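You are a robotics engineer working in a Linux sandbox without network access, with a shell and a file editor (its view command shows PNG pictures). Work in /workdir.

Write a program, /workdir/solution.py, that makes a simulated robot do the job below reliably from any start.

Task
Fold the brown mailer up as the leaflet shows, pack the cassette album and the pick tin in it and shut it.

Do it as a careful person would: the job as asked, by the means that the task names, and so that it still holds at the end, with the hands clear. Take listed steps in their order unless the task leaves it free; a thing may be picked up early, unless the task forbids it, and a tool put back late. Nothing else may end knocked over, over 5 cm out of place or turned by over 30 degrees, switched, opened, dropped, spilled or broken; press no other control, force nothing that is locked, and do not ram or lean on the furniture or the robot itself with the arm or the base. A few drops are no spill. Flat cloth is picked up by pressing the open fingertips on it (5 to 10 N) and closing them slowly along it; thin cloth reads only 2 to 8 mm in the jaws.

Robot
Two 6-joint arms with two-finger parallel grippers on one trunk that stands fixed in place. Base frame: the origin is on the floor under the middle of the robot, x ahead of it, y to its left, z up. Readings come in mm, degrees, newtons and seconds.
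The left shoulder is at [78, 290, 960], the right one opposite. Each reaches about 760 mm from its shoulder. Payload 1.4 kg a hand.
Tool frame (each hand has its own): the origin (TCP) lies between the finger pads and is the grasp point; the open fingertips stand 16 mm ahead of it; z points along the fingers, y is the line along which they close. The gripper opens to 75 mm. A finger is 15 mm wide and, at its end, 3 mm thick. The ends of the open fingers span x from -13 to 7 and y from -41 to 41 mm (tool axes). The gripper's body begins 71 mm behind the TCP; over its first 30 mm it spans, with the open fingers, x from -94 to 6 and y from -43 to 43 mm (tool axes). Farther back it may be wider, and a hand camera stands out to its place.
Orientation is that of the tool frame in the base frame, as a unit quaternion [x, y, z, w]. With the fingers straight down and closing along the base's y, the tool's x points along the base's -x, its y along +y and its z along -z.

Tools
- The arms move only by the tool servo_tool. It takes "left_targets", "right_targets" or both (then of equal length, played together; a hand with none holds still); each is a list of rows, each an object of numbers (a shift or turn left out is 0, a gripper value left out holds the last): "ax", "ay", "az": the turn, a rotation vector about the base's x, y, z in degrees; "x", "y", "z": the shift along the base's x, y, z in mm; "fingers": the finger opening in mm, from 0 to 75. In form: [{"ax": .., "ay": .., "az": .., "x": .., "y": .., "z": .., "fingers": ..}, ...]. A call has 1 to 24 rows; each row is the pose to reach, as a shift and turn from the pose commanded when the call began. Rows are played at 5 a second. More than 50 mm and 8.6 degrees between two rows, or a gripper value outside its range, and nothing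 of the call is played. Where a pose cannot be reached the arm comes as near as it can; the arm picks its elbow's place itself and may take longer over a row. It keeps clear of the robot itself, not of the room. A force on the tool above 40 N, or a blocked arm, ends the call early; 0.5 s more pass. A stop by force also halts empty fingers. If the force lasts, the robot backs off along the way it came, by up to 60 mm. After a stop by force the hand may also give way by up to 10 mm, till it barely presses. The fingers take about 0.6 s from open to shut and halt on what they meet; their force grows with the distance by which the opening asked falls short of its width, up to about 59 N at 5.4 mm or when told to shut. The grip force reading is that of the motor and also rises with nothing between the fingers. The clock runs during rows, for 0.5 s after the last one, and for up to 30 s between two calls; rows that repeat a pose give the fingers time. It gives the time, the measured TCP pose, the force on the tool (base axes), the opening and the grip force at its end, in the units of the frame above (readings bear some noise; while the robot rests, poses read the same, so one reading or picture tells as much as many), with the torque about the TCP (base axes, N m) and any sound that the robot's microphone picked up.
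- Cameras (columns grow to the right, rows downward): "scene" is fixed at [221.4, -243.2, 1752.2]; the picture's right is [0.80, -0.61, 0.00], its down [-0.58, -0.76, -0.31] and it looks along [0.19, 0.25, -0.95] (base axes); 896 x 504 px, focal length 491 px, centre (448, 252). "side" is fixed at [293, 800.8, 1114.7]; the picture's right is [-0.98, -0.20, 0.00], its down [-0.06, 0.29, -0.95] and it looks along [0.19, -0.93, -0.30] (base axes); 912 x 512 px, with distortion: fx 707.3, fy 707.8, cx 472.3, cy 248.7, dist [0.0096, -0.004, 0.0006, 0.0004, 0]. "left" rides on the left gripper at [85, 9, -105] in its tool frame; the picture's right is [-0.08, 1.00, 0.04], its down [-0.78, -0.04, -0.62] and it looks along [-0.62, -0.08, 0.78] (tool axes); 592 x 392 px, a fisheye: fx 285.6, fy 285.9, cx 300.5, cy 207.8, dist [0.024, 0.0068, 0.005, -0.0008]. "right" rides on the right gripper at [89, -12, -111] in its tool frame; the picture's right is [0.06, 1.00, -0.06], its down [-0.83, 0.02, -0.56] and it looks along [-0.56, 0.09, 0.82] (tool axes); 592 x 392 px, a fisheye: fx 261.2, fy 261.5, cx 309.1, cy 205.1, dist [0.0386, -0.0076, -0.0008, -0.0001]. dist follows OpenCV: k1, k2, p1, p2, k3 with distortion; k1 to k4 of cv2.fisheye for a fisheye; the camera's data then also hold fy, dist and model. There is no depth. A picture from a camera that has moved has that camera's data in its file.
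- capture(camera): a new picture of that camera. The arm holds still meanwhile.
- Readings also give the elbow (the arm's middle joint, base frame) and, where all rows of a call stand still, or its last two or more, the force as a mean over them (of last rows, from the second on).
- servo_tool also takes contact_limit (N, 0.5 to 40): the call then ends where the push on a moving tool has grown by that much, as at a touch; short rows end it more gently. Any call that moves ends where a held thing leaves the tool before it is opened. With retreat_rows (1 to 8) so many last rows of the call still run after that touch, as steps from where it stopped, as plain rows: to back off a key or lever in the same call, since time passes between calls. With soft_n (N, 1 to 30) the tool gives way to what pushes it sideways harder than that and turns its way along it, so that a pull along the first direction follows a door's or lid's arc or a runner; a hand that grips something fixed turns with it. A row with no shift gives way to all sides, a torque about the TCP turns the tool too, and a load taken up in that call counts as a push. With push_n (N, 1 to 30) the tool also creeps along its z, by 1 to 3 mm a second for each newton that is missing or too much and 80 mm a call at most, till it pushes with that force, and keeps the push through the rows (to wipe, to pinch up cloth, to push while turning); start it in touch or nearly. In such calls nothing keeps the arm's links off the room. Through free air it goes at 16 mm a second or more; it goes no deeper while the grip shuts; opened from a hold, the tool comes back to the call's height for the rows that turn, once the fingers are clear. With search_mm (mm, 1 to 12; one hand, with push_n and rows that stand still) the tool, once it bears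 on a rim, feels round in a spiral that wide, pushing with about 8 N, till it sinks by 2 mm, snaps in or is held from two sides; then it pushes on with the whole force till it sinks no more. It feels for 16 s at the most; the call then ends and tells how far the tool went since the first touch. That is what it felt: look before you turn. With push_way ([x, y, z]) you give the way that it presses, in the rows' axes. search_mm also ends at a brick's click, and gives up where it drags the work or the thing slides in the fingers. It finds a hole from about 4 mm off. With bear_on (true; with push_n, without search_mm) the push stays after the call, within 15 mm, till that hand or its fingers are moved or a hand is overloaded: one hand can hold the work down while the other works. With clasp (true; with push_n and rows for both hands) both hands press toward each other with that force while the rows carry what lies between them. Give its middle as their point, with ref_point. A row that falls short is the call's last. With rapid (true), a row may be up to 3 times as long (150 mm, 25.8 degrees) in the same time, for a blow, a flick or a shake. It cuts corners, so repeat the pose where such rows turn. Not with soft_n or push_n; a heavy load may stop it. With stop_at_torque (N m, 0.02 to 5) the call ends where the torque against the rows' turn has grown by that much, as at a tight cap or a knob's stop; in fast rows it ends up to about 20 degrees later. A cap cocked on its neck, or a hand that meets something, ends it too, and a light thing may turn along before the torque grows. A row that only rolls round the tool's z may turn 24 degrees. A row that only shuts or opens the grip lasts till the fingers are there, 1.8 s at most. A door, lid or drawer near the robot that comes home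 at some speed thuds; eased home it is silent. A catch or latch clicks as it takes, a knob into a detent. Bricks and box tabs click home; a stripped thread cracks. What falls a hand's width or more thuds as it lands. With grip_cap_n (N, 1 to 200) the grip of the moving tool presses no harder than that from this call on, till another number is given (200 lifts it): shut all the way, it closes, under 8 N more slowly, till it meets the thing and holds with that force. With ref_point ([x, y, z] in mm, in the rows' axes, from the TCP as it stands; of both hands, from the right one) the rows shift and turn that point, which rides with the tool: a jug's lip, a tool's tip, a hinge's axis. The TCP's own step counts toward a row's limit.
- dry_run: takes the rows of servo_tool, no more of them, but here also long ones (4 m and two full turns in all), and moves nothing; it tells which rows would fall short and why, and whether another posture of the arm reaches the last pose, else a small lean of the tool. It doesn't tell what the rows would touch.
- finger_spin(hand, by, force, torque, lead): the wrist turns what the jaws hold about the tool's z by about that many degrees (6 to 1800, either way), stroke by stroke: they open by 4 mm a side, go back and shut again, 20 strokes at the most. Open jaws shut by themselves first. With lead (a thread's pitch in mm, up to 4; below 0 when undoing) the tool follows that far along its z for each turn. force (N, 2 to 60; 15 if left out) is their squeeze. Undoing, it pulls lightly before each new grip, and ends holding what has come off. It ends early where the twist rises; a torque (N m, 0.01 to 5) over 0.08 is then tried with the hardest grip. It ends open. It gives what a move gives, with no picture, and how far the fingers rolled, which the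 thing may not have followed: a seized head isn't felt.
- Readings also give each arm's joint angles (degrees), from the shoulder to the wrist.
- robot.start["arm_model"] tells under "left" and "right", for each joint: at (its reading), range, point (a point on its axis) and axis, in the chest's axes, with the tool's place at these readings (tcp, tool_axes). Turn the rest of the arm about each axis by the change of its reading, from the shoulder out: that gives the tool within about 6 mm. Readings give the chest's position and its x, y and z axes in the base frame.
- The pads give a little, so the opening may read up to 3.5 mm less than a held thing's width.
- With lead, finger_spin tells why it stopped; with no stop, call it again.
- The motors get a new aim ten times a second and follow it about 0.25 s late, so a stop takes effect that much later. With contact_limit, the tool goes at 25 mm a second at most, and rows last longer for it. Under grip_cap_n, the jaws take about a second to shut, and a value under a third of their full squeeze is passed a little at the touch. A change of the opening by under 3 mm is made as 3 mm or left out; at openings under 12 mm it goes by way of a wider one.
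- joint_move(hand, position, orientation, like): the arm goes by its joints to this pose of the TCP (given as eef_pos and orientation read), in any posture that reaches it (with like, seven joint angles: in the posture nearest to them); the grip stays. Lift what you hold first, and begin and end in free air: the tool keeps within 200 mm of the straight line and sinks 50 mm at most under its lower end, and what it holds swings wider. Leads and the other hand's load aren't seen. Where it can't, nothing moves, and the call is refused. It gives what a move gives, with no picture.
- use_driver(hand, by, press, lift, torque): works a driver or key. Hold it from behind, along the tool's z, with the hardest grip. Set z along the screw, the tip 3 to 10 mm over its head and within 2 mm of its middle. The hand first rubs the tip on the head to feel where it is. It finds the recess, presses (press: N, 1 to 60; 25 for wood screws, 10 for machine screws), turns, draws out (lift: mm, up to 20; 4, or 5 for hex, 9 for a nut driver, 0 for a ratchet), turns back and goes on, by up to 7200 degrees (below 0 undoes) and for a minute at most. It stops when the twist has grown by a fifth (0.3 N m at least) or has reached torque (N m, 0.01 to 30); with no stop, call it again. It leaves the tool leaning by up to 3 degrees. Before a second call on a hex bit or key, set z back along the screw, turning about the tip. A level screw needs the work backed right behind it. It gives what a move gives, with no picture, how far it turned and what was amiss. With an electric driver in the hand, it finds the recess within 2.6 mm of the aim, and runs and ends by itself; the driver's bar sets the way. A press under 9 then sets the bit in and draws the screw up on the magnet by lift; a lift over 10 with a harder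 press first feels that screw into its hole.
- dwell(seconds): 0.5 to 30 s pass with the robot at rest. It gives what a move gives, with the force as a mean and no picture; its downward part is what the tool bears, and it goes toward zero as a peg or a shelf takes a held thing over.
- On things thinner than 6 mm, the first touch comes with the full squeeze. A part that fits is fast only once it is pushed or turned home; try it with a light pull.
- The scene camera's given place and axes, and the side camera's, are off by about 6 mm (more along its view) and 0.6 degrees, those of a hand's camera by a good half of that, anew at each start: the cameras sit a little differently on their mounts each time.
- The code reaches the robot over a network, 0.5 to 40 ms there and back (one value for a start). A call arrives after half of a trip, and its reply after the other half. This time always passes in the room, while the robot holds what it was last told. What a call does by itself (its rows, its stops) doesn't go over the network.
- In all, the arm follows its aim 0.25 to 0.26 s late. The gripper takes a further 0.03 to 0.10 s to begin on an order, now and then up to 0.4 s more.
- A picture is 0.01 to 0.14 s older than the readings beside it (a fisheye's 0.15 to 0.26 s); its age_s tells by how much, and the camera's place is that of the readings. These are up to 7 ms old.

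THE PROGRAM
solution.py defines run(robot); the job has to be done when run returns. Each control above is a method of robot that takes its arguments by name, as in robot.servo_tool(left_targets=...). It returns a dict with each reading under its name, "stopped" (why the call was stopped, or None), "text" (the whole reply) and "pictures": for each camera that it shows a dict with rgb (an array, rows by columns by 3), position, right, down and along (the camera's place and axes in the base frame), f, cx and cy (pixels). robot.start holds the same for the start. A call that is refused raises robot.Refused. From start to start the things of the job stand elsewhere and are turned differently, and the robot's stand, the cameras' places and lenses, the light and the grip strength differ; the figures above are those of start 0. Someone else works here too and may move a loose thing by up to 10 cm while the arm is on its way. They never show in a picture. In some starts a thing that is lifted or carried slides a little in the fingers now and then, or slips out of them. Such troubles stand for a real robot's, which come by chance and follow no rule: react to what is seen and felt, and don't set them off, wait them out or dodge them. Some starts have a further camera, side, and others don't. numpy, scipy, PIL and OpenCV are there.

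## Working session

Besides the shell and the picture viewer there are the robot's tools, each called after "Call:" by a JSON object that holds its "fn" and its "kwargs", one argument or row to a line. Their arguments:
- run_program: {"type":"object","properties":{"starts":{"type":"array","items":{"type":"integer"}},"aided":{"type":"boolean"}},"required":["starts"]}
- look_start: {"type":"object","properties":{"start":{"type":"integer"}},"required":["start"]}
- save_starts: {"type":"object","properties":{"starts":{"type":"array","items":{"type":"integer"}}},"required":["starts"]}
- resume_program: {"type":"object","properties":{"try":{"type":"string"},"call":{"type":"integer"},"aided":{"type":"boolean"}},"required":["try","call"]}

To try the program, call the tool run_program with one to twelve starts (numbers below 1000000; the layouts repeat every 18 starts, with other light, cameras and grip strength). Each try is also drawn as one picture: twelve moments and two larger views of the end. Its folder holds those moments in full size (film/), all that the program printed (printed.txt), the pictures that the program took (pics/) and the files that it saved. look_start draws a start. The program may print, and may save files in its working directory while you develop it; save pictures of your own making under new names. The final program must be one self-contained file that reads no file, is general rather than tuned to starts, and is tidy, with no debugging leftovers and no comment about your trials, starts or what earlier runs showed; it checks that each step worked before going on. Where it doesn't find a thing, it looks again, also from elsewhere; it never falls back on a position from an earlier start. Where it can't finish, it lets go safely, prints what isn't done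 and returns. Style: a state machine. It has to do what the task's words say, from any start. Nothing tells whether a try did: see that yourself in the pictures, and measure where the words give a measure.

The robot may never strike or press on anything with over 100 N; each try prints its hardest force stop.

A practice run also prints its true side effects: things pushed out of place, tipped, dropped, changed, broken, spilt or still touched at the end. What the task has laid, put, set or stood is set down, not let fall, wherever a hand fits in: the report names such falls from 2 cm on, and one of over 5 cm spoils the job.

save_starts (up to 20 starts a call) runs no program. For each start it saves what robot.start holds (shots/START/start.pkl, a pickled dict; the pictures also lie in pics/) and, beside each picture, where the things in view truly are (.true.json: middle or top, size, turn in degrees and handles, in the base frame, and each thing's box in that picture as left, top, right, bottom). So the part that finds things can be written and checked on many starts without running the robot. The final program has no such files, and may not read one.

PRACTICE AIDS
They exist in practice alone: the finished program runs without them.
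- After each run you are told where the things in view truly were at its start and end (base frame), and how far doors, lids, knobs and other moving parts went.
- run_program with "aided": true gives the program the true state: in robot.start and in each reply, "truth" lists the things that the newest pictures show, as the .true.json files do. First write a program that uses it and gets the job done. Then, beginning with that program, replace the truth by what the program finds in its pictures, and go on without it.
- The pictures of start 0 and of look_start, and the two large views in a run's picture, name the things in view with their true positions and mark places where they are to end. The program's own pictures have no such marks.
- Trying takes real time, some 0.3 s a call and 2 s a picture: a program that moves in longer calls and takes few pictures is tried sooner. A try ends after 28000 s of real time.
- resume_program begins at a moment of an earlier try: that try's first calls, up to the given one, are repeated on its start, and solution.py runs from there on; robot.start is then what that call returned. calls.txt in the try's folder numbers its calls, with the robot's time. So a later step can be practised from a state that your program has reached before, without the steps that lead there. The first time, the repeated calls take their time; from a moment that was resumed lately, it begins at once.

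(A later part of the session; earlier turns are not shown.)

```bash
cd /workdir; wc -l src/* dev/*; cat src/e_job.py
```

```text
   160 src/a_geometry.py
   173 src/b_model.py
   366 src/c_vision.py
   189 src/d_motion.py
   695 src/e_job.py
   129 src/f_machine.py
  1455 dev/armarm.pkl
    15 dev/build.sh
   109 dev/clr.py
    16 dev/ds.py
     9 dev/e1.py
    22 dev/e2.py
    19 dev/e3.py
    11 dev/ed.py
    33 dev/feas.py
     8 dev/fitk.py
    25 dev/fitkin.py
    94 dev/harness.py
     2 dev/last.sh
     3 dev/lg.sh
     3 dev/lgt.sh
   137 dev/lib0.py
     8 dev/mk.sh
    14 dev/mont.py
    12 dev/rect.py
    41 dev/replay.py
    31 dev/scan2.py
    33 dev/scanev.py
    17 dev/sum.py
     5 dev/t1.py
     6 dev/t10.py
    20 dev/t11.py
    13 dev/t12.py
    23 dev/t2.py
     5 dev/t3.py
    31 dev/t4.py
    23 dev/t5.py
    14 dev/t6.py
    21 dev/t7.py
    31 dev/t8.py
    25 dev/t9.py
    31 dev/th.py
     9 dev/ths.py
    25 dev/trk.py
    52 dev/vis0.py
    12 dev/vw.py
  4175 total


# ---------------------------------------------------------------- the job

PIN_FORCE = 16
CAMERAS = (*HANDS, "scene")
LOOKOUTS = (((280, 420, 930), 0), ((330, 190, 920), 20), ((340, 400, 900), 20))     # of the left hand: place and lean
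LOCKED = {"outer": 89.6, "rim": 80, "inner": 99, "back ear": 89.5, "front ear": 89.5}


def both(name, angle, spread):
    return {f"{hand} {name}": (angle, spread) for hand in HANDS}


class Job:
    def __init__(self, robot):
        self.robot, self.belief = robot, Belief()
        self.arms = Arms(robot, self.belief)
        self.work_place = None                  # where the mailer is folded
        self.held = dict.fromkeys(HANDS)        # what each hand holds
        self.things = {}                        # the blocks of the things whose place on the table is known
        self.load, self.load_width = None, 0    # the block of the thing last picked up, and its width in the fingers
        self.locked, self.packed = set(), set()
        self.tries = Counter()

    # ------------------------------------------------------------ looking

    def take(self, camera):
        picture = self.robot.capture(camera=camera)["pictures"][camera]
        return View(camera, picture, self.arms.joints(camera) if camera in HANDS else None, self.held.get(camera))

    def check(self, folds, slide=4):
        """Looks at the mailer after a step that should have left these folds at these angles, give or take."""
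        fixed = {f"{hand} {name}": (angle, 0) for hand in self.locked for name, angle in LOCKED.items()}
        if self.locked:
            fixed.update(dict.fromkeys(("front", "back"), (89.5, 0.7) if len(self.locked) == 2 else (87, 2)))
        self.belief.doubt("place", [slide, slide, slide / 2])
        for name in FOLDS:
            if name in fixed or name in folds:
                self.belief.set(name, *{**folds, **fixed}[name])
            else:
                self.belief.doubt(name, 2 if abs(self.belief[name]) > 5 else 0.5)
        views, before = [self.take(camera) for camera in CAMERAS], self.belief.copy()
        loose = [names for names in COURSES if names[0] not in fixed]
        fit = self.belief.track(views, [names for names in loose if names[0] in folds])
        if fit < 25:
            for trial in (before.found_anew(views[-1])[0], before):
                other = trial.track(views, loose)
                if other > fit + 8:
                    self.belief.values, self.belief.cov, fit = trial.values, trial.cov, other
        return fit

    # ------------------------------------------------------------ small moves

    def here(self, hand):
        return Way(*self.arms.tip(hand), self.arms.opening[hand])

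    def on(self, name, point, angles, axes=np.eye(3)):
        """A point of the flat blank and axes that ride on its panel, with the creases folded by these angles."""
        panels, point = cut_blank(self.belief["size"]), np.array(point, float)
        for angle in angles[::-1]:
            panel = panels[name]
            fold = turn(panel.axis * angle)
            point, axes, name = panel.pivot + fold @ (point - panel.pivot), fold @ axes, panel.parent
        return point, axes

    def against(self, name, edge, angles, axes, opening, depth=15, force=0):
        """One finger's inner face against a panel's outer side, reaching `depth` past this point of its edge."""
        point, panel_axes = self.on(name, (*edge, 0), angles)
        normal, inward = -panel_axes[:, 2], -panel_axes @ USUAL_BLANK[name].out
        finger = np.sign(axes[:, 1] @ (normal - UP))
        if axes[:, 2] @ normal > 0:
            along = np.cross(normal, inward)
            inward = unit(axes[:, 2] - along * (axes[:, 2] @ along))
        point = point + depth * inward + 1.5 * normal
        return Way([*point[:2], max(point[2], 6)], axes, opening, finger, -force * normal)

    def leaning(self, hand, path, least=0):
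        """The path, as a function of the tool's lean ahead, at the least lean that keeps it within reach."""
        leans = np.arange(least, least + 41, 4)
        margins = [min(self.arms.margin(hand, path(lean)), 5) for lean in leans]
        return path(leans[np.argmax(margins)])

    def obstacles(self):
        return np.vstack([mailer_lines(self.belief.values)[0], *(block_points(*thing) for thing in self.things.values())])

    def travel(self, hand, way, height, load=0):
        """Up, across at this height at least, and down to the waypoint, by the route that keeps best clear."""
        start, obstacles, routes = self.here(hand), self.obstacles(), []
        for level in (height, height + 50, height + 100):
            first, last = (end.shifted(z=max(level - end.tip[2], 0)) for end in (start, way))
            routes.append([start, first, last, way])
            for corner in ((-50, 60), (-50, 130), (-40, 200), (0, 250), (90, 240)):
                routes += [[start, first, Way((*corner, level), end.axes, end.opening), last, way] for end in (start, way)]
        best, least = None, np.inf
        for route in sorted(routes, key=route_length):
            crowding = self.arms.crowding(hand, route, obstacles, load) if route_length(route) + 100 < least else np.inf
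            if crowding < least:
                best, least = route, crowding
        self.arms.move({hand: best[1:]}, hold=3)
        self.arms.settle(hand)

    def lookout(self, hand, number):
        point, lean = LOOKOUTS[number % len(LOOKOUTS)]
        return Way(*self.arms.from_room(hand, mirror(hand) @ point, pointing(lean)), WIDE)

    def step_aside(self, hand):
        way = Way((0, 200, 110), pointing(10, 30, 30), 60)
        if np.linalg.norm(self.here(hand).tip - way.tip) > 25:
            self.travel(hand, way, 90)

    def pinch(self, hand, part):
        """Shuts the fingers on a panel."""
        self.held[hand] = part
        if not 0.8 < self.arms.grip(hand, 0) < 8:
            raise Failed(f"the {hand} hand missed the {part}")

    def release(self, hand):
        """Lets go of what the hand holds of the mailer, and takes the hand out of the way."""
        if self.held[hand]:
            self.let_go(hand, 32, 70 if self.held[hand] == "ear" else 55)
        self.step_aside(hand)

    def pin(self, hand, way, height=40, force=(0, 0, -PIN_FORCE)):
        """Presses the card onto the table with both fingertips."""
        self.travel(hand, way.shifted(z=12), height)
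        self.arms.move({hand: [way, way.pressing(*force)]}, 6, hold=3)
        if self.arms.force(hand)[2] < PIN_FORCE / 3:
            raise Failed(f"the {hand} hand doesn't bear on the card")

    def unpin(self, hand, height=30):
        way = self.here(hand)
        self.arms.move({hand: [way, way.shifted(z=6), way.shifted(z=height)]}, 20)

    def hook(self, hand, hinge, out, length, axes, push=7, opening=40, top=60):
        """Walks a fingertip outward over a flat panel till it steps down onto the table, presses on the panel's edge
        and eases it up so far that it stays clear of the table."""
        hinge, out = np.array([*hinge, 0.0]), np.array([*out, 0.0])
        finger, axes = np.sign(axes[:, 1] @ out), turn(7 * np.cross(UP, out)) @ axes

        def at(radius, rise, push=0, down=0):
            return Way(hinge + radius * (out * cos(rise) + UP * sin(rise)), axes, opening, finger, -push * out - down * UP)

        self.travel(hand, at(length - 10, 0).shifted(z=16), 60)
        self.check({})
        heights = []
        for radius in length + np.arange(-11, 10, 2.5):
            self.arms.move({hand: [at(radius - 1, 0).shifted(z=8), at(radius, 0).shifted(z=8), at(radius, 0, 0, 3)]}, 4, hold=1)
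            heights.append(self.arms.tip(hand)[0][2])
            if max(heights) - heights[-1] > 1.4:
                break
        hinge += (self.arms.tip(hand)[0] - at(length + 1.5, 0).tip) * np.abs(out + UP) - 0.5 * UP
        self.arms.move({hand: [at(length, 0, 0, 4), at(length, 0, 4, 6), at(length, 0, push, 6), at(length, 0, push, 3), at(length, 0, push)]}, 3, hold=2)
        self.arms.move({hand: [at(length, rise, push + (4.5 - push) * rise / top) for rise in np.linspace(10, top, 6)]}, 3, hold=5)
        self.arms.move({hand: [at(length, top).shifted(*(30 * out))]}, 8, hold=5)

    # ------------------------------------------------------------ states

    def survey(self):
        """Finds the mailer, and learns the arms' errors from how the hands' cameras see it."""
        self.arms.move({hand: [self.lookout(hand, self.tries[State.SURVEY, ()] - 1)] for hand in HANDS}, hold=4)
        for camera in CAMERAS[::-1]:
            found, count = self.belief.found_anew(self.take(camera))
            if count > 150:
                break
        else:
            raise Failed("the mailer is not to be seen")
        self.belief.values, self.belief.cov = found.values, found.cov
        self.calibrate()
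        x, y, _ = self.belief["place"]
        self.work_place = np.array([max(303 + 1.7 * self.belief["size"][1], x - 25), np.clip(y / 4, -30, -5), 0])

    def calibrate(self):
        stations = (((-20, 100, 160), 5, 10, 30), ((10, 90, 90), 0, 30, 90), ((140, 75, 70), 30, 0, 0),
                    ((110, 110, 125), 10, 45, 20), ((20, 165, 115), 5, -5, 70))
        for number, (point, ahead, inward, roll) in enumerate(stations):
            paths = {hand: self.leaning(hand, lambda lean: [Way(point, pointing(lean, inward, roll), WIDE)], ahead)
                     for hand in HANDS}
            self.arms.move(paths, hold=5)
            for hand in HANDS:
                view = self.take(hand)
                if number in (0, 2):
                    self.belief.learn_fingertips(view, self.arms.gap(hand))
                self.belief.track([view])

    def missing(self):
        return [name for name in THINGS if name not in (*self.things, *self.packed, *self.held.values())]

    def in_tray(self, blocks):
        (a, b, _), (origin, axes) = self.belief["size"], self.arms.mailer_axes("left")
        return (np.abs((blocks[..., :3] - origin) @ axes)[..., :2] < [b, a]).all(-1) & (len(self.locked) == 2)

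    def tray_floor(self):
        return CARD + THINGS["cassette"][1] * ("cassette" in self.packed)

    def find_things(self):
        """Looks over the table and into the tray from several places."""
        views, first = [], 2 * self.tries[State.FIND_THINGS, ()] - 1
        for number in (first, first + 1):
            for hand in HANDS:
                self.travel(hand, self.lookout(hand, number), 130)
            views += [self.take(camera) for camera in CAMERAS]
        for name in self.missing():
            blocks = np.vstack([self.belief.scatter([470, 0, self.belief["table"], 0, roll, *THINGS[name]], (240, 600, 0, 180), 20000)
                                for roll in (0, 90)])
            blocks[:, 2] += self.tray_floor() * self.in_tray(blocks)
            block, fit = self.belief.find_thing(name, views, blocks)
            if min(fit) > 0.55 and self.in_tray(block) and not stands(block):
                self.packed.add(name)
            elif min(fit) > 0.55:
                self.things[name] = block

    def hook_wing(self):
        a, b, h = self.belief["size"]
        u = b + 1.83 * h + 9
        hook = self.leaning("right", lambda lean: [Way((u, a - 30, 50), pointing(lean))], 5)[0]
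        pins = [Way((u - 15, v, CARD), rot("z", -swing) @ pointing(lean), WIDE)
                for swing, v in ((0, 40), (25, 45), (50, 55)) for lean in range(5, 42, 6)]
        self.pin("left", max(pins, key=lambda pin: min(self.arms.margin("left", [pin]), 5)
                             + min(self.arms.apart({"left": pin, "right": hook}), 35) / 10), force=(0, -3, -18))
        self.hook("right", (u, a - 11), (0, 1), 0.83 * h, hook.axes, 11)
        self.unpin("left", 60)
        self.check({"right wing": (25, 10)})

    def take_wing(self):
        """Pinches the lid's wing. Gives the grip as a function of the back wall's angle."""
        a, b, h = self.belief["size"]
        back = self.belief["back"]

        def grip(wall, lean, depth=22, opening=0):
            point = (b + 1.83 * h + 5, a - 11 + 0.83 * h - depth, CARD / 2)
            return Way(*self.on("left wing", point, (wall, 0, 40), rot("x", -90) @ pointing(lean)), opening)

        def approach(lean):
            return [grip(back, lean, 22, 36).shifted(v=28), grip(back, lean, 22, 36)]

        lean = max(range(-8, 33, 4), key=lambda lean: min(self.arms.margin("right", approach(lean) + [grip(30, lean)]), 5))
        self.travel("right", approach(lean)[0], 50)
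        self.arms.move({"right": approach(lean)[1:]}, 10, hold=2)
        self.pinch("right", "wing")
        return lambda wall, *rest: grip(wall, lean, *rest)

    def lift_lid(self):
        """Raises lid and back wall by the wing, and draws the mailer by it to where both hands reach all of it."""
        flat = self.belief["back"] < 15
        if flat:
            self.pin("left", Way((-12, 55, CARD), pointing(0, 20, 90), 65))
        grip, rest = self.take_wing(), max(self.belief["back"], 30)
        if flat:
            rise = [grip(wall) for wall in range(10, 86, 5)]
            rise = [way for k, way in enumerate(rise) if self.arms.margin("right", rise[:k + 1]) > 2 or k < 5]
            self.arms.move({"right": rise}, 15, hold=12)
            self.arms.move({"right": rise[:3:-1]}, 15)
            self.unpin("left", 60)
        self.step_aside("left")
        self.drag("right", grip(rest), {"back": (rest, 4), "right wing": (39, 3)})
        self.let_go("right", 46, 42)
        self.check({"right wing": (27, 6), "back": (rest - 3, 5), "lid": (0, 2)}, 8)

    def drag(self, hand, way, folds):
        """Draws the mailer to the work place. It trails the hand, so what is missing is looked at and made up."""
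        extra = np.zeros(3)
        for _ in range(3):
            self.belief.set("place", self.work_place + extra, 0)
            self.arms.move({hand: [way]}, 8, hold=4)
            self.belief.set("place", self.work_place, 0)
            self.check(folds, 12)
            if self.in_place(0.4):
                return
            extra = np.clip(extra + self.work_place - self.belief["place"], [-25, -25, -10], [25, 25, 10])
< truncated lines 318-474 >
...epth=22):
            point = self.on("left inner", (-6, a + 2 * h + 2.5 - depth, CARD / 2), (outer, inner * 0.8, inner * 0.2))[0]
            return Way(point, rot("x", outer + inner - 90) @ pointing(20), opening, 0, rot("x", outer) @ UP * force)

        def under(angles, *rest):
            return self.against("left inner", (-6, a + 2 * h + 2.5), angles, grip(0, 47).axes, *rest)

        first = under(self.side_angles(hand), 36, 20)
        self.travel(hand, first.shifted(v=22), 60)
        self.arms.move({hand: [first, under((5, 34, 8), 30, 22, 1.5), grip(5, 42)]}, 5)
        self.pinch(hand, "side flap")
        self.arms.move({hand: [grip(6, inner).pressing(v=-inner / 18) for inner in (60, 80, 100, 115)]}, 8, hold=5)
        self.arms.move({hand: [grip(20, 70, 2), grip(50, 52, 2), grip(70, 40, 2), grip(88, 26, 2)]}, 8, hold=5)
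        self.arms.move({hand: [grip(70, 35, 1), grip(50, 48), grip(48, 48, 0, 36), grip(48, 48, 0, 36, -20)]}, 12, hold=5)
        self.held[hand] = None
        self.check({hand + " outer": (44, 5), hand + " rim": (44, 5), hand + " inner": (0, 2)})

    def astride_side(self, bend, opening=None):
        """One fingertip against the upright outer wall, the other on the inner wall, which is bent from it by this angle."""
        a, b, h = self.belief["size"]
        depth, ahead, inward = (np.interp(bend, (60, 92, 115, 132, 155), keys) for keys in
                                ((24, 24, 24, 22, 3), (24, 44, 44, 40, 33), (54, 36, 16, 0, -10)))
        rim, axes = min(0.65 * bend, 78), pointing(ahead, inward)
        point = self.on("left inner", (-6, a + 2 * h + 2.5 - depth, -2), (89, rim, bend - rim))[0]
        span = max((a + 3 - point[1]) / axes[1, 1], ([point[0], a + 3, h] - point) @ axes[:, 1])
        return Way(point, axes, opening or span, -1)

    def roll_side(self, hand):
        """Pushes the side flap over the ears till its inner wall is level."""
        upright = self.astride_side(60)
        self.travel(hand, upright.shifted(v=78, z=-14), 100)
        self.arms.move({hand: [upright.shifted(v=32, z=-14), upright.shifted(v=15, z=-4), upright,
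                               self.astride_side(76), self.astride_side(90).shifted(v=4).pressing(z=-2)]}, 8, hold=2)

    def tuck_side(self, hand):
        """Folds the inner wall down."""
        self.arms.move({hand: [self.astride_side(bend) for bend in (104, 115)]}, 4, hold=2)
        self.arms.move({hand: [self.astride_side(bend) for bend in (124, 132)]}, 4, hold=2)
        self.arms.move({hand: [self.astride_side(bend) for bend in (142, 155)]}, 6, hold=2)

    def seat_tabs(self, hand):
        """Squeezes the double wall and draws its inner side down till the tabs click into their slots."""
        shut = self.astride_side(180)

        def clamp(height):
            return Way([*shut.tip[:2], height], shut.axes, 8)

        self.arms.grip(hand, self.arms.opening[hand], 25)
        self.arms.move({hand: [clamp(16)]}, 2, hold=5)
        if self.arms.gap(hand) > 16.5:
            self.arms.move({hand: [clamp(self.here(hand).tip[2] + 3)]}, 2, hold=5)
        for squeeze in (8, 13):
            if self.arms.clicks < 2 * len(self.locked) + 2 and 10 < self.arms.grip(hand, 8, squeeze) < 22:
                self.arms.move({hand: [clamp(self.here(hand).tip[2] - 13)]}, 1.5, hold=3)
        self.arms.grip(hand, self.arms.gap(hand) + 16)
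        self.arms.move({hand: [self.here(hand).shifted(-35, -12, 70)]}, 20, hold=5)

    def check_side(self, hand):
        if self.held[OTHER[hand]] == "ear":
            self.release(OTHER[hand])
        if self.arms.clicks >= 2 * len(self.locked) + 2:
            self.locked.add(hand)
        folds = {name: (self.belief[name], 5) for name in ("lid", "right wing", OTHER[hand] + " back ear")}
        self.check({**folds, "back": (85, 6), hand + " outer": (89, 3), hand + " rim": (75, 5), hand + " inner": (102, 5)}, 6)

    def seat_side(self, hand):
        """Seats a side wall that is folded but has not clicked. One that stays folded after two more squeezes is in."""
        self.hold_front(OTHER[hand])
        astride = self.astride_side(155)
        self.travel(hand, astride.shifted(-35, 0, 70), 100)
        self.arms.move({hand: [astride.shifted(v=8, z=6)]}, 10, hold=2)
        self.seat_tabs(hand)
        self.check_side(hand)
        if self.tries[State.SEAT_SIDE, (hand,)] > 1 and sum(self.side_angles(hand)) > 260:
            self.locked.add(hand)
            self.arms.clicks = 2 * len(self.locked)

    def lock_side(self, hand):
        """Rolls the side flap over the ears into its slots. Till one side is locked, the back wall has to be held upright."""
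        helper = OTHER[hand]
        self.hold_front(helper)
        self.roll_side(hand)
        if not self.locked:
            self.let_go(helper)
            self.hold_ear(helper)
        self.tuck_side(hand)
        self.seat_tabs(hand)
        self.check_side(hand)

    def let_go(self, hand, opening=32, back=55):
        """Opens the fingers and draws them back along their length."""
        self.arms.move({hand: [self.here(hand)]})
        self.arms.grip(hand, opening)
        self.held[hand] = None
        self.arms.move({hand: [self.here(hand).back(back)]}, 20, hold=5)

    def grasp(self, hand, block):
        """The grip on a thing that is best within reach, and its width: from above if it stands, else aslant."""
        length, width, height = block_extent(block)
        if stands(block):
            grips = [(90, pointing(lean, 0, 90), width, lean / 4) for lean in (0, 4, 8, 12)]
        else:
            grips = [(0, pointing(35), width, 0), (90, pointing(35), length, 10 if length < WIDE else np.inf)]
        point = block[:3] + max(height - 26, 4) * UP
        choices = [(Way(*self.arms.from_room(hand, point, rot("z", block[3] + swing + half) @ axes), min(across + 35, WIDE)), across, cost)
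                   for swing, axes, across, cost in grips for half in (0, 180)]
        merits = [min(self.arms.margin(hand, [way, way.back(50)]), 20) - cost for way, _, cost in choices]
        return choices[np.argmax(merits)][:2]

    def confirm(self, hand, name, block, yaw_reach):
        """Looks at a thing from just above the place where it should be."""
        seen, fit = self.belief.find_thing(name, [self.take(hand)], self.belief.scatter(block, (15, 15, 0, yaw_reach), 1500))
        if np.hypot(*(seen - block)[:2]) > 25 or sum(fit) < 0.4:
            raise Failed(f"the {name} is not where it should be")
        self.things[name] = seen

    def feel_load(self, hand):
        """Makes sure that the thing is still between the fingers."""
        name = self.held[hand]
        if abs(self.arms.gap(hand) - self.load_width) > 9:
            self.held[hand] = None
            raise Failed(f"the {name} is not in the {hand} hand's grip")

    def pick_up(self, name):
        """Lifts a thing just off the table, with the hand on its side."""
        hand = "left" if self.things[name][1] > self.work_place[1] else "right"
        if self.locked:
            self.release(hand)
            self.release(OTHER[hand])
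        self.travel(hand, self.grasp(hand, self.things[name])[0].back(50), 110)
        self.confirm(hand, name, self.things.pop(name), 15)
        self.load = self.things.pop(name)
        way, self.load_width = self.grasp(hand, self.load)
        self.arms.move({hand: [way.back(40), way]}, 12, hold=2)
        self.arms.grip(hand, 0, 20)
        self.held[hand] = name
        self.feel_load(hand)
        self.load_width = self.arms.gap(hand)
        self.arms.move({hand: [self.here(hand).shifted(z=10)]}, 20, hold=2)
        self.feel_load(hand)

    def in_the_way(self, name):
        """Whether a thing stands where the hands will pass when they fold the mailer."""
        u, v, z = (block_points(name, self.things[name]) - [*self.work_place[:2], self.belief["table"]]).T
        return ((np.abs(v) < 268) & (u < 235) | (np.abs(v) < 340) & (u < 85) & (z > 30)).any()

    def set_aside(self, name, hand):
        """Moves a thing out of the hands' way, just above the table."""
        block, (aside, axes) = self.load.copy(), (366, pointing()) if stands(self.load) else (320, pointing(35))
        block[0] = np.clip(block[0], self.belief["place"][0] + 40, self.work_place[0] + 100)
        block[1] = self.work_place[1] + SIDE[hand] * aside
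        way = Way(*self.arms.from_room(hand, block[:3] + max(block_extent(block)[2] - 26, 4) * UP, axes), 0)
        self.arms.move({hand: [way.shifted(z=10)]}, 15, hold=2)
        self.set_down(hand, way, 30, 60)
        self.confirm(hand, name, block, 180)

    def set_down(self, hand, way, room, back):
        self.feel_load(hand)
        self.arms.move({hand: [way, way.pressing(z=-2)]}, 4, hold=2)
        self.let_go(hand, min(self.load_width + room, WIDE), back)

    def pack(self, name, hand):
        """Lays a thing flat in the tray: the cassette on its floor, the tin on the cassette."""
        b, floor = self.belief["size"][1], self.tray_floor()
        if stands(self.load):
            self.tip_in(hand, np.array([b - 20, 0, floor]))
        else:
            way = Way((b - 55, 0, floor + 4), pointing(35) if name == "tin" else pointing(0, 35, 90), 0)
            self.travel(hand, way.shifted(z=15), 90, self.load[5])
            self.set_down(hand, way, 14, 80)
        self.packed.add(name)
        self.check({})

    def tip_in(self, hand, foot):
        """Stands a thing aslant in the tray, then lets it down along the front finger."""
        length, thickness, height = block_extent(self.load)

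        def at(slope, lean, past, opening):
            axes = pointing(lean, 0, 90)
            return Way(foot + height * np.array([-cos(slope), 0, sin(slope)]) + past * axes[:, 2], axes, opening, -1)

        held = at(48, 42, 26, thickness)
        held.opening = 0
        self.travel(hand, held.shifted(-4, 0, 15), 125, length + 10)
        self.feel_load(hand)
        self.arms.move({hand: [held]}, 5, hold=2)
        self.held[hand] = None
        self.arms.move({hand: [at(48, 42, 26, thickness + 6), at(44, 38, 18, 36), at(33, 25, 8, 36), at(28, 25, -10, 36)]}, 4, hold=2)
        self.arms.move({hand: [self.here(hand).back(70)]}, 20, hold=5)

    def fold_wing(self, hand):
        """One fingertip sweeps the wing round; the other comes to bear on the lid from behind."""
        self.hold_front(OTHER[hand])
        a, b, h = self.belief["size"]

        def at(wing, room=0, force=0, lid=3, clear=2):
            point, panel = self.on("left wing", (b + 1.85 * h, a + 0.83 * h - np.interp(wing, (55, 95), (23, 28)), -clear), (90, lid, wing))
            axes, back = pointing(6, 58, 90), self.on("lid", (b + 1.85 * h, 0, 0), (90, lid))[0]
            return Way(point, axes, np.clip((back - point) @ axes[:, 1] + room, 13, WIDE), -1, force * panel[:, 2])

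        first = at(0, lid=min(self.belief["lid"], 0), clear=18)
        if self.belief[hand + " wing"] < 45:
            self.travel(hand, first.shifted(v=30, z=15), 120)
            self.arms.move({hand: [first, at(15, lid=6), at(35, lid=10), at(55, 10, 1, 7), at(75, 30, 2), at(95, 30, 3)]}, 10, hold=2)
        else:
            self.travel(hand, at(75, 30).back(60), 120)
            self.arms.move({hand: [at(75, 30, 2), at(95, 30, 3)]}, 10, hold=2)
        self.arms.move({hand: [at(115, 20, 3), at(135, 0, 2), at(150), at(162)]}, 6, hold=5)
        self.arms.move({hand: [at(135, 15), at(105, 34), at(75, 34), at(75, 34).back(55)]}, 12, hold=5)
        self.check({hand + " wing": (86, 4), "lid": (2, 4)})

    def bend_tuck(self, hand):
        """Takes the tuck flap from above and breaks its crease."""
        self.hold_front(OTHER[hand])
        a, b, h = self.belief["size"]

        def grip(lid, tuck, opening=0):
            point = self.on("tuck", (3 * b + 1.83 * h - 32, a - 48, CARD / 2), (90, lid, tuck))[0]
            return Way(point, pointing(max(lid + tuck, 10), 36, 90), opening)

        first = grip(self.belief["lid"], self.belief["tuck"], 50)
        self.travel(hand, first.back(40), 200)
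        self.arms.move({hand: [first, grip(7, 3, 24)]}, 10, hold=2)
        self.pinch(hand, "tuck flap")
        last = self.leaning(hand, lambda give: [grip(-15 - give / 4, 99)])
        self.arms.move({hand: [grip(4, 30), grip(-3, 55), grip(-9, 75), *last]}, 8, hold=5)
        self.arms.move({hand: [grip(-8, 75), grip(0, 55), grip(0, 52, 40), grip(0, 52, 40).back(50)]}, 12, hold=5)
        self.held[hand] = None
        self.check({"tuck": (48, 6), "lid": (-1, 4)})

    def on_lid(self, lid, lean, opening, force=4):
        """The rear fingertip on the lid, near the tuck flap."""
        a, b, h = self.belief["size"]
        return Way(self.on("lid", (3 * b + h - 41, 0, 0), (91, lid))[0], pointing(lean, 36, 90), opening, 1, (0, 0, -force))

    def shut_lid(self, hand):
        """Squeezes the tuck flap toward the lid between two fingertips, and lowers both till the flap is in the tray."""
        self.release(OTHER[hand])
        self.check({})
        a, b, h = self.belief["size"]
        crease, start, tuck = 3 * b + h - 6, self.belief["lid"], min(self.belief["tuck"], 75)

        def astride(lid, tuck, reach=35, force=0, room=0):
            front = self.on("tuck", (crease + reach, 0, 0), (91, lid, tuck))[0]
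            back = self.on("lid", (crease - 35, 0, 0), (91, lid))[0]
            axes = pointing(max(lid + tuck / 2 - 90, 38 - tuck / 2, -8), 36, 90)
            return Way(front, axes, min((back - front) @ axes[:, 1] + room, WIDE), -1, force * unit([b, 0, h] - front))

        first, lid = astride(start, tuck, 42, 0, 28), min(start + 8, 42)
        self.travel(hand, first.shifted(10, 0, 14), 150)
        self.arms.move({hand: [first, astride(lid, tuck + 15, 41, 1, 28), astride(lid + 2, 100, 38, 4, 20),
                               astride(lid + 4, 120, 36, 4, 4), astride(lid + 6, 135, 35, 3)]}, 5, hold=2)
        if np.linalg.norm(self.here(hand).tip - astride(lid + 6, 135).tip) > 22:
            raise Failed("the fingers didn't get astride the tuck flap")
        self.arms.move({hand: [astride(angle, 135).pressing(z=-3) for angle in np.linspace(lid + 6, 73, 7)]}, 6, hold=2)
        self.arms.move({hand: [self.on_lid(75, 24, 36), self.on_lid(76, 4, 50), self.on_lid(80, 0, 66)]}, 4, hold=2)
        self.press_home(hand)

    def press_lid(self, hand):
        self.travel(hand, self.on_lid(self.belief["lid"] - 12, 0, 66, 0), 130)
        self.press_home(hand)

    def press_home(self, hand):
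        self.arms.move({hand: [self.on_lid(84, 2, 66), self.on_lid(91, 5, 66), self.on_lid(91, 5, 66, 18)]}, 4, hold=20)
        self.arms.move({hand: [self.on_lid(91, 5, 66, 0), self.on_lid(91, 5, 66).shifted(z=8)]}, 2)
        self.unpin(hand, 60)
        self.step_aside(hand)
        self.robot.dwell(seconds=3)
        self.check({"lid": (90, 4), "tuck": (89, 3)}, 6)
```

```bash
cd /workdir; sed -n 236,420p src/e_job.py
```

```text
        lean = max(range(-8, 33, 4), key=lambda lean: min(self.arms.margin("right", approach(lean) + [grip(30, lean)]), 5))
        self.travel("right", approach(lean)[0], 50)
        self.arms.move({"right": approach(lean)[1:]}, 10, hold=2)
        self.pinch("right", "wing")
        return lambda wall, *rest: grip(wall, lean, *rest)

    def lift_lid(self):
        """Raises lid and back wall by the wing, and draws the mailer by it to where both hands reach all of it."""
        flat = self.belief["back"] < 15
        if flat:
            self.pin("left", Way((-12, 55, CARD), pointing(0, 20, 90), 65))
        grip, rest = self.take_wing(), max(self.belief["back"], 30)
        if flat:
            rise = [grip(wall) for wall in range(10, 86, 5)]
            rise = [way for k, way in enumerate(rise) if self.arms.margin("right", rise[:k + 1]) > 2 or k < 5]
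            self.arms.move({"right": rise}, 15, hold=12)
            self.arms.move({"right": rise[:3:-1]}, 15)
            self.unpin("left", 60)
        self.step_aside("left")
        self.drag("right", grip(rest), {"back": (rest, 4), "right wing": (39, 3)})
        self.let_go("right", 46, 42)
        self.check({"right wing": (27, 6), "back": (rest - 3, 5), "lid": (0, 2)}, 8)

    def drag(self, hand, way, folds):
        """Draws the mailer to the work place. It trails the hand, so what is missing is looked at and made up."""
        extra = np.zeros(3)
        for _ in range(3):
            self.belief.set("place", self.work_place + extra, 0)
            self.arms.move({hand: [way]}, 8, hold=4)
            self.belief.set("place", self.work_place, 0)
            self.check(folds, 12)
            if self.in_place(0.4):
                return
            extra = np.clip(extra + self.work_place - self.belief["place"], [-25, -25, -10], [25, 25, 10])

    def in_place(self, slack=1):
        return (np.abs(self.belief["place"] - self.work_place) < slack * np.array([15, 25, 7])).all()

    def behind(self, wall, clear=5):
        """A fingertip behind the back wall's top corner, when the wall stands at this angle."""
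        a, b, h = self.belief["size"]
        axes = rot("z", np.interp(wall, (30, 90, 120), (10, -6, 0))) @ pointing(0, np.interp(wall, (90, 150), (60, 40)))
        if wall >= 90:
            return Way(self.on("back", (b + h + 4, a - 29, -clear), [wall])[0], axes)
        return Way(self.on("back", (b + h + 14, a - 11, -clear), [wall])[0] + 21 * axes[:, 2], axes)

    def fold_back(self):
        b, behind = self.belief["size"][1], self.behind
        self.pin("left", self.leaning("left", lambda give: [Way((12 - b, -15, CARD), pointing(50 - give / 8, 0, 90))])[0])
        under = behind(self.belief["back"] - 6)
        under.tip[2] = max(under.tip[2], 8)
        self.travel("right", under.shifted(v=70), 30)
        self.arms.move({"right": [under]}, 12)
        self.arms.move({"right": [behind(wall) for wall in range(40, 141, 10)] + [behind(150).pressing(-2, 0, -5)]}, 15, hold=20)
        self.arms.move({"right": [behind(wall) for wall in range(140, 79, -10)] + [behind(78).shifted(v=80, z=40)]}, 15)
        self.unpin("left")
        self.check({"back": (79, 6), "lid": (0, 3), **both("back ear", -4, 3)})

    def hold_front(self, hand):
        """Takes the front wall, stands it upright and presses it onto the table."""
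        if self.held[hand] == "front wall":
            return
        self.release(OTHER[hand])
        a, wall = self.belief["size"][0], self.belief["front"]

        def grip(wall, depth=28, opening=0):
            return self.front_grip(wall, a - 52, 38, 0, None, depth, opening)

        self.travel(hand, grip(wall, -12, 36), 85)
        self.arms.move({hand: [grip(wall, opening=36)]}, 12, hold=2)
        self.pinch(hand, "front wall")
        if not self.in_place(0.7):
            self.drag(hand, grip(89), {"front": (87, 3)})
        self.arms.move({hand: [grip(89), grip(89).pressing(z=-12)]}, 5, hold=3)
        self.check({"front": (88, 2)}, 6)

    def front_grip(self, wall, v, inward, tilt=0, lean=None, depth=24, opening=0):
        """The left fingers about the front wall, which stands at this angle to the table."""
        a, b, h = self.belief["size"]
        reach = h - 1 - depth
        point = (b - 2 * b * cos(tilt) - reach * cos(wall), v, CARD / 2 + 2 * b * sin(tilt) + reach * sin(wall))
        return Way(point, pointing(lean or 90 - wall, inward, 90), opening)

    def raise_front(self):
        """The right hand tips the mailer back by its lid; the left takes the front wall and bends it against the table."""
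        a, b, h = self.belief["size"]
        back, lid = self.belief["back"], self.belief["lid"]

        def on_lid(tilt):
            return Way(self.on("lid", (3 * b + h - 18, 40, CARD + 4), (back - tilt, lid))[0], pointing(25, 20, 90))

        def grip(wall, *rest):
            return self.front_grip(wall, 30, 15, *rest)

        self.travel("left", grip(20, 20, 30, -12, 60), 60)
        self.travel("right", on_lid(-12).shifted(v=a + 30), 150)
        self.arms.move({"right": [on_lid(-12), on_lid(-4)]})
        self.arms.move({"right": [on_lid(tilt) for tilt in (0, 10, 20, 33)]}, 8)
        self.arms.move({"left": [grip(20, 20, 45, 24, 60)]}, 12, hold=2)
        self.arms.move({"left": [grip(20, 20, 50, 24, 20)]}, 5, hold=2)
        self.arms.move({"right": [on_lid(15), on_lid(0), on_lid(-12), on_lid(-12).shifted(v=a + 30)],
                        "left": [grip(32, 17, 50)]}, 10)
        self.arms.move({"left": [grip(50, 10), grip(60), grip(80), grip(110)]}, 12, hold=10)
        self.arms.move({"left": [grip(80), grip(62)]}, 12, hold=2)
        self.arms.move({"left": [grip(62, 0, None, 24, 34), grip(62, 0, None, -15, 34)]}, 15, hold=5)
        self.check({"front": (56, 6), "back": (min(back, 68), 5)})

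    def fold_front(self):
        a, b, h = self.belief["size"]
        hold = Way((b - 22, 25, CARD), pointing(9, 36, 90))

        def before(wall, force=0):
            axes = pointing(*(np.interp(wall, (50, 110), keys) for keys in ((36, 48), (22, 36))), 90)
            return self.against("front", (1 - b - h, 37), [wall], axes, np.interp(wall, (110, 145), (34, 20)), 12, force)

        def sweep(walls, forces, hold_rows=0):
            ways = [before(wall, force) for wall, force in zip(walls, forces)]
            self.arms.move({"left": ways, "right": [hold.pressing(-0.8 * way.force[0], 0, -PIN_FORCE) for way in ways]}, 8, hold_rows)

        self.pin("right", hold, 85)
        self.travel("left", before(self.belief["front"] - 12), 60)
        sweep((60, 75, 90), (1, 2, 3), 2)
        sweep((100, 115, 130), (4, 5, 5), 2)
        sweep((145, 155), (5, 5), 20)
        sweep((145, 130, 115, 100, 85), (3, 2, 1, 0, 0))
        self.arms.move({"left": [before(75).shifted(-25, 0, 50)]}, 15, hold=5)
        self.unpin("right", 80)
        self.check({"front": (85, 5), **both("front ear", -15, 4)}, 6)

    def fold_front_ear(self, hand):
        self.hold_front(OTHER[hand])
        a, b, h = self.belief["size"]
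        wall = self.belief["front"]

        def at(ear):
            axes = rot("z", np.interp(ear, (20, 90), (60, 15))) @ pointing(0, np.interp(ear, (20, 90), (30, 38)))
            return Way(self.on("left front ear", (-b - 27, a + 0.92 * b - 17, -3), (wall, ear))[0], axes, 60, 1)

        self.travel(hand, at(self.belief[hand + " front ear"] - 15), 85)
        self.arms.move({hand: [at(ear) for ear in range(0, 91, 15)]}, 15, hold=2)
        self.arms.move({hand: [at(ear) for ear in (105, 120, 135, 145, 156)]}, 15, hold=15)
        self.arms.move({hand: [at(ear) for ear in range(120, 44, -15)] + [at(45).shifted(z=55)]}, 15, hold=6)
        self.check({hand + " front ear": (87, 4)})

    def fold_back_ear(self, hand):
        self.hold_front(OTHER[hand])
        a, b, h = self.belief["size"]
        wall = self.belief["back"]

        def at(ear):
            swing, lean = (np.interp(ear, (10, 50, 90, 130), keys) for keys in ((0, 5, 30, 60), (35, 50, 50, 42)))
            return Way(self.on("left back ear", (b + 24, a + 0.92 * b - 17, -6), (wall, ear))[0], rot("z", swing) @ pointing(0, lean))

        self.travel(hand, at(-15).shifted(13, 45, 25), 85)
        self.arms.move({hand: [at(-15).shifted(13, 0, 3)]}, 20)
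        self.arms.move({hand: [at(ear) for ear in range(0, 91, 15)]}, 15, hold=2)
        self.arms.move({hand: [at(ear) for ear in (105, 120, 135, 145, 156)]}, 15, hold=15)
        self.arms.move({hand: [at(ear) for ear in range(120, 44, -15)] + [at(45).shifted(-30, 50, 55)]}, 15, hold=6)
        self.check({hand + " back ear": (86, 4), "back": (wall - 2, 4)})

    def hold_ear(self, hand, ear=72):
        """Takes the back ear and pulls the back wall upright by it, till the ear bears on the table."""
        a, b, h = self.belief["size"]
        back, now = self.belief["back"], self.belief[hand + " back ear"]

        def grip(wall, ear, height=0.4 * h, opening=0):
            axes = rot("y", 90) @ rot("z", -90) @ pointing(42)
            return Way(*self.on("left back ear", (b + height, a + 0.6 * b, CARD / 2), (wall, ear), axes), opening)

        self.travel(hand, grip(back, now, h + 8, 36), 85)
        self.arms.move({hand: [grip(back, now, opening=36)]}, 12, hold=2)
        self.pinch(hand, "ear")
        self.arms.move({hand: [grip(90, ear), grip(92, ear).pressing(z=-6)]}, 5, hold=2)
        eased = grip(87, ear).shifted(*(self.here(hand).tip - grip(92, ear).tip))
        self.arms.move({hand: [eased]}, 3, hold=2)

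    def hook_side(self, hand):
        self.hold_front(OTHER[hand])
        a, b, h = self.belief["size"]
        self.hook(hand, (0, a + h + 3), (0, 1), h - 0.5, pointing(10))
        self.check({hand + " outer": (0, 1), hand + " rim": (16, 6), hand + " inner": (0, 2)})

    def side_angles(self, hand):
        return [self.belief[f"{hand} {name}"] for name in ("outer", "rim", "inner")]
```

```bash
cd /workdir; cat src/f_machine.py; cat dev/harness.py; cat dev/build.sh
```

```text
    # ------------------------------------------------------------ the state machine

    def next_state(self):
        """The first step whose result is not there, by what was last seen, and what it is to be done to."""
        if self.work_place is None:
            return State.SURVEY, ()
        if self.missing():
            return State.FIND_THINGS, ()
        for hand, name in self.held.items():
            if name in THINGS:
                return State.PACK if len(self.locked) == 2 else State.SET_ASIDE, (name, hand)
        for name in THINGS:
            if name in self.things and (len(self.locked) == 2 or self.in_the_way(name) and self.tries[State.PICK_UP, (name,)] < 4):
                return State.PICK_UP, (name,)
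        return self.next_for_lid() if len(self.locked) == 2 else self.next_for_tray()

    def next_for_tray(self):
        fold = self.belief
        if fold["front"] < 33:
            if fold["back"] < 15 and fold["right wing"] < 15:
                return State.HOOK_WING, ()
            if fold["back"] < 15 or not self.in_place(1.2):
                return State.LIFT_LID, ()
            return State.FOLD_BACK if fold["back"] < 60 else State.RAISE_FRONT, ()
        if fold["front"] < 72:
            return State.FOLD_FRONT, ()
        for hand in HANDS:
            for ear, state in (("back", State.FOLD_BACK_EAR), ("front", State.FOLD_FRONT_EAR)):
                if fold[f"{hand} {ear} ear"] < 60 and fold[hand + " outer"] < 25:
                    return state, (hand,)
        hand = "left" if self.locked else "right"
        outer, rim, inner = self.side_angles(hand)
        if outer < 30:
            return State.HOOK_SIDE if 2 * outer + rim + inner < 10 else State.RAISE_SIDE, (hand,)
        return State.SEAT_SIDE if outer > 80 and rim + inner > 150 else State.LOCK_SIDE, (hand,)

    def next_for_lid(self):
        fold = self.belief
        if fold["lid"] < 30:
            for hand in HANDS[::-1]:
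                if fold[hand + " wing"] < 75:
                    return State.FOLD_WING, (hand,)
            if fold["tuck"] < 33:
                return State.BEND_TUCK, ("left",)
        if fold["lid"] < 87:
            return State.SHUT_LID if fold["lid"] < 60 else State.PRESS_LID, ("left",)
        return State.DONE, ()

    def recover(self):
        """After a step that failed: frees the hands of the mailer, and looks at all of it afresh."""
        for hand in HANDS:
            if self.held[hand] in THINGS:
                self.arms.opening[hand] = 0
                self.arms.move({hand: [self.here(hand).back(30)]}, 15, hold=3)
            else:
                self.let_go(hand, np.clip(self.arms.gap(hand) + 12, 32 * bool(self.held[hand]), WIDE), 45)
        for hand in HANDS:
            if not self.held[hand]:
                self.step_aside(hand)
        if self.work_place is not None:
            self.check({name: (self.belief[name], 4) for name in FOLDS}, 10)

    def put_back(self, hand):
        if self.held[hand] in THINGS:
            way = self.grasp(hand, self.load)[0]
            way.opening = 0
            self.travel(hand, way.shifted(z=15), 125, self.load[5])
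            self.set_down(hand, way, 30, 60)

    def withdraw(self, hand):
        if self.held[hand] not in THINGS:
            self.release(hand)
            self.travel(hand, self.lookout(hand, 0), 130)

    def attempt(self, purpose, step, *arguments):
        try:
            step(*arguments)
        except Failed as failure:
            print(f"While trying to {purpose.format(*arguments)}: {failure}")
            return False
        return True

    def run(self):
        state, arguments = self.next_state()
        while state is not State.DONE and self.tries[state, arguments] < TRIES.get(state, 5):
            self.tries[state, arguments] += 1
            if not self.attempt(state.value, getattr(self, state.name.lower()), *arguments):
                self.attempt("get clear", self.recover) or self.attempt("get clear", self.recover)
            state, arguments = self.next_state()
        for hand in HANDS:
            self.attempt("put back what the {} hand holds", self.put_back, hand)
            self.attempt("withdraw the {} hand", self.withdraw, hand)
        if state is State.DONE:
            print("The mailer is folded, packed and shut.")
        else:
            left = ["fold the tray"] * (len(self.locked) < 2) + [f"pack the {name}" for name in THINGS if name not in self.packed]
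            print(f"Could not {state.value.format(*arguments)}. Not done: {', '.join(left + ['shut the mailer'])}.")


class State(Enum):
    SURVEY = "find the mailer"
    FIND_THINGS = "find the cassette and the tin"
    PICK_UP = "pick up the {}"
    SET_ASIDE = "move the {} out of the way"
    HOOK_WING = "get a wing of the lid off the table"
    LIFT_LID = "lift the lid"
    FOLD_BACK = "fold up the back wall"
    RAISE_FRONT = "get the front wall off the table"
    FOLD_FRONT = "fold up the front wall"
    FOLD_BACK_EAR = "fold in the {} back ear"
    FOLD_FRONT_EAR = "fold in the {} front ear"
    HOOK_SIDE = "get the {} side flap off the table"
    RAISE_SIDE = "fold up the {} side wall"
    LOCK_SIDE = "roll the {} side wall into its slots"
    SEAT_SIDE = "press the {} side wall's tabs home"
    PACK = "pack the {}"
    FOLD_WING = "fold in the lid's {} wing"
    BEND_TUCK = "fold the tuck flap"
    SHUT_LID = "shut the lid"
    PRESS_LID = "press the lid home"
    DONE = "done"


TRIES = {State.HOOK_WING: 10, State.HOOK_SIDE: 8, State.PICK_UP: 10, State.FIND_THINGS: 10}


def run(robot):
    Job(robot).run()


# ---- dev harness
import pickle, json, base64, zlib, copy
np.set_printoptions(precision=1,suppress=True,linewidth=200)
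_LOG=open('log.txt','w')
def log(*a): print(*a,file=_LOG,flush=True)
_AB={'front wall':'F','back wall':'B','lid':'L','tuck flap':'T'}
def _ab(n):
    n=n.replace('brown mailer ',''); return _AB.get(n) or ''.join(w[0] for w in n.split())
def _v(a): return '('+' '.join(f'{x:.1f}' for x in a)+')'
def _i(a): return "("+" ".join(str(round(x)) for x in a)+")"
class Spy:
    def __init__(s,robot,n): s.r=robot; s.n=n; s.start=robot.start; s.Refused=robot.Refused; s.seen={}; s.T={}; s.note(robot.start); s.pics=[]
    def note(s,r):
        for t in r.get('truth',[]): s.T[_ab(t['name'])]={**t,'n':s.n}
    def news(s):
        o=[]
        for k,t in s.T.items():
            x=(f"{t['now']:.0f}" if abs(t['now'])>0.5 else "0") if 'now' in t else (f"{[int(c) for c in t['centre']]}{t['yaw']:.0f}/{t['tilt']}".replace(' ','') if 'tilt' in t else '0')
            if s.seen.get(k,'0')!=x: o.append(f'{k}={x}')
            s.seen[k]=x
        return ' '.join(o)
    def __getattr__(s,name):
        def f(**k):
            s.n+=1; r=getattr(s.r,name)(**k); s.note(r)
            ex={a:b for a,b in r.items() if not a.startswith(('left','right','chest')) and a not in('text','t','truth','pictures','stops so far') and b}
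            if ex: log('   !!',s.n,str(ex.get('stopped') or ex)[:90])
            if 'short' in r.get('text','') or 'near' in r.get('text',''): log('   ??',s.n,[l for l in r['text'].split('\n') if 'short' in l or 'near' in l][:1])
            return r
        return f
QUIET=[]
_move=Arms.move
def _m(s,paths,*a,**k):
    import sys
    try: _move(s,paths,*a,**k)
    finally:
        o=f"{s.robot.n} {sys._getframe(1).f_code.co_name} "
        for h in paths:
            p=s.tip(h)[0]; m=s.margin(h,paths[h]); o+=f"{h[0]}{_i(p)} g{s.readings[h+'_finger_gap']:.0f} e{_i(p-paths[h][-1].tip)} F{_i(s.force(h))} "+(f'M{m:.0f} ' if m<3 else '')
        if not QUIET: log(o,s.robot.news())
        checkpoint()
Arms.move=_m
_take=Job.take
def _t(s,camera):
    v=_take(s,camera); r=s.robot
    pickle.dump(dict(camera=camera,picture=v.lens,joints=v.joints,values=s.belief.values,cov=s.belief.cov,truth=r.T,arms={h:(s.arms.joints(h),s.arms.readings[h+'_finger_gap']) for h in HANDS}),open(f'view{r.n:03d}.pkl','wb')); return v
Job.take=_t
_TR={'front':'F','back':'B','lid':'L','tuck':'T',**{f'{h} {n}':h[0]+k for h in HANDS for n,k in(('front ear','fe'),('back ear','be'),('wing','lw'),('outer','ow'),('rim','wt'),('inner','iw'))}}
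_check=Job.check
def _c(s,folds,slide=4):
    B=s.belief; r=s.robot; pre=(dict(B.values),B.cov.copy(),folds,slide,set(s.locked),dict(s.held)); n0=r.n; t0=time.process_time()
    fit=_check(s,folds,slide); T=r.T; pickle.dump(pre,open(f'pre{r.n:03d}.pkl','wb')); tag='SEE'; o=' '.join(f'{_TR[n]}:{B[n]:.0f}' for n in folds if abs(B[n])>3 or len(folds)<6)
    if T:
        m=T['bm']; p=np.array([*m['centre'][:2],m['yaw']+90])
        if not hasattr(s,'gauge'): s.gauge=(B['place']-p)*[1,1,0]
        e=B['place']-p-s.gauge; bad=[f"{_TR[n]}:{B[n]:.0f}/{T[_TR[n]]['now']:.0f}" for n in FOLDS if _TR[n] in T and T[_TR[n]].get('n',0)>n0 and abs(B[n]-T[_TR[n]]['now'])>(10 if 'ear' in n else 7)]
        if bad or (np.abs(e)>[9,7,2.5]).any(): tag='VIS'
        o=f"e{_i(e)} {' '.join(bad)} | {o}"
    else: o=f"{_i(B['place'])} {o}"
    log(r.n,tag,f'{fit:.0f}',o,'|',r.news(),f'{time.process_time()-t0:.0f}s'); checkpoint(); return fit
Job.check=_c
_ft=Belief.find_thing
def _f(s,name,views,blocks):
    b,fit=_ft(s,name,views,blocks); r=_JOB.robot; t=r.T.get({'cassette':'ca','tin':'pt'}[name])
    log(r.n,'THING',name,_i(b),f'fit {fit[0]:.2f} {fit[1]:.2f}',f"e{_i([*(b[:2]-t['centre'][:2]),(b[3]-t['yaw']+90)%180-90])} tilt {t['tilt']}" if t else ''); return b,fit
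Belief.find_thing=_f
_ns=Job.next_state; STOP=[]
import time
def _n(s):
    r=_ns(s); log(s.robot.n,'STATE',r[0].name,*r[1],f"t={s.arms.readings['t']:.0f}"); checkpoint()
    if r[0].name in STOP: raise SystemExit
    return r
Job.next_state=_n
def print(*a,_p=print,**k): _p(*a,**k) if k else log('OK' if 'packed and shut' in str(a) else 'FAIL',*a)
def checkpoint():
    j=_JOB; st=({k:v if k!='tries' else {(a.name,b):c for (a,b),c in v.items()} for k,v in j.__dict__.items() if k not in('robot','arms','belief')},{k:v for k,v in j.arms.__dict__.items() if k not in('robot','belief','readings')},(j.belief.values,j.belief.cov),j.robot.T)
    pickle.dump(st,open(f'cp{j.robot.n:03d}.pkl','wb'))
def snap(*cams):
    for c in cams: _JOB.take(c)
    log(_JOB.robot.n,'snap',cams,_JOB.robot.news()); checkpoint()
def need(k,lo,hi=999):
    x=_JOB.robot.T[k]['now']
    if not lo<=x<=hi: raise Failed(f'{k}={x}')
def run(robot):
    global _JOB
    j=_JOB=Job(Spy(robot,RESUME[0] if RESUME else 0))
    if RESUME:
        a,b,c,T=pickle.loads(zlib.decompress(base64.b64decode(RESUME[1]))); j.__dict__.update(a); j.tries=Counter({(State[x],y):z for (x,y),z in j.tries.items()}); j.arms.__dict__.update(b); j.belief.values,j.belief.cov=c; j.robot.T={**T,**j.robot.T}
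    try: experiment(j)
    except SystemExit: pass
    except Exception:
        import traceback; log(' | '.join(l.strip()[:150] for l in traceback.format_exc().split('\n')[-9:] if not l.startswith('    '))); snap('side' if 'side' in robot.start['pictures'] else 'scene')
    j.robot.seen={}; log('END',j.robot.news())
#!/bin/bash
# usage: build.sh 'python statements on j' [run call]   |   build.sh final
cd /workdir
cat src/[a-z]_*.py > solution.py
[ "$1" = final ] && exit
python3 - "$@" >> solution.py <<'P'
import sys,glob,base64,zlib
print(open('dev/harness.py').read())
print('def experiment(j):\n    '+sys.argv[1].replace('\n','\n    '))
if len(sys.argv)>2:
    d=glob.glob(f'runs/{sys.argv[2]}*')[0]; n=int(sys.argv[3])
    print('RESUME=',(n,base64.b64encode(zlib.compress(open(f'{d}/cp{n:03d}.pkl','rb').read()))))
else: print('RESUME=None')
P
python3 -m py_compile solution.py
```

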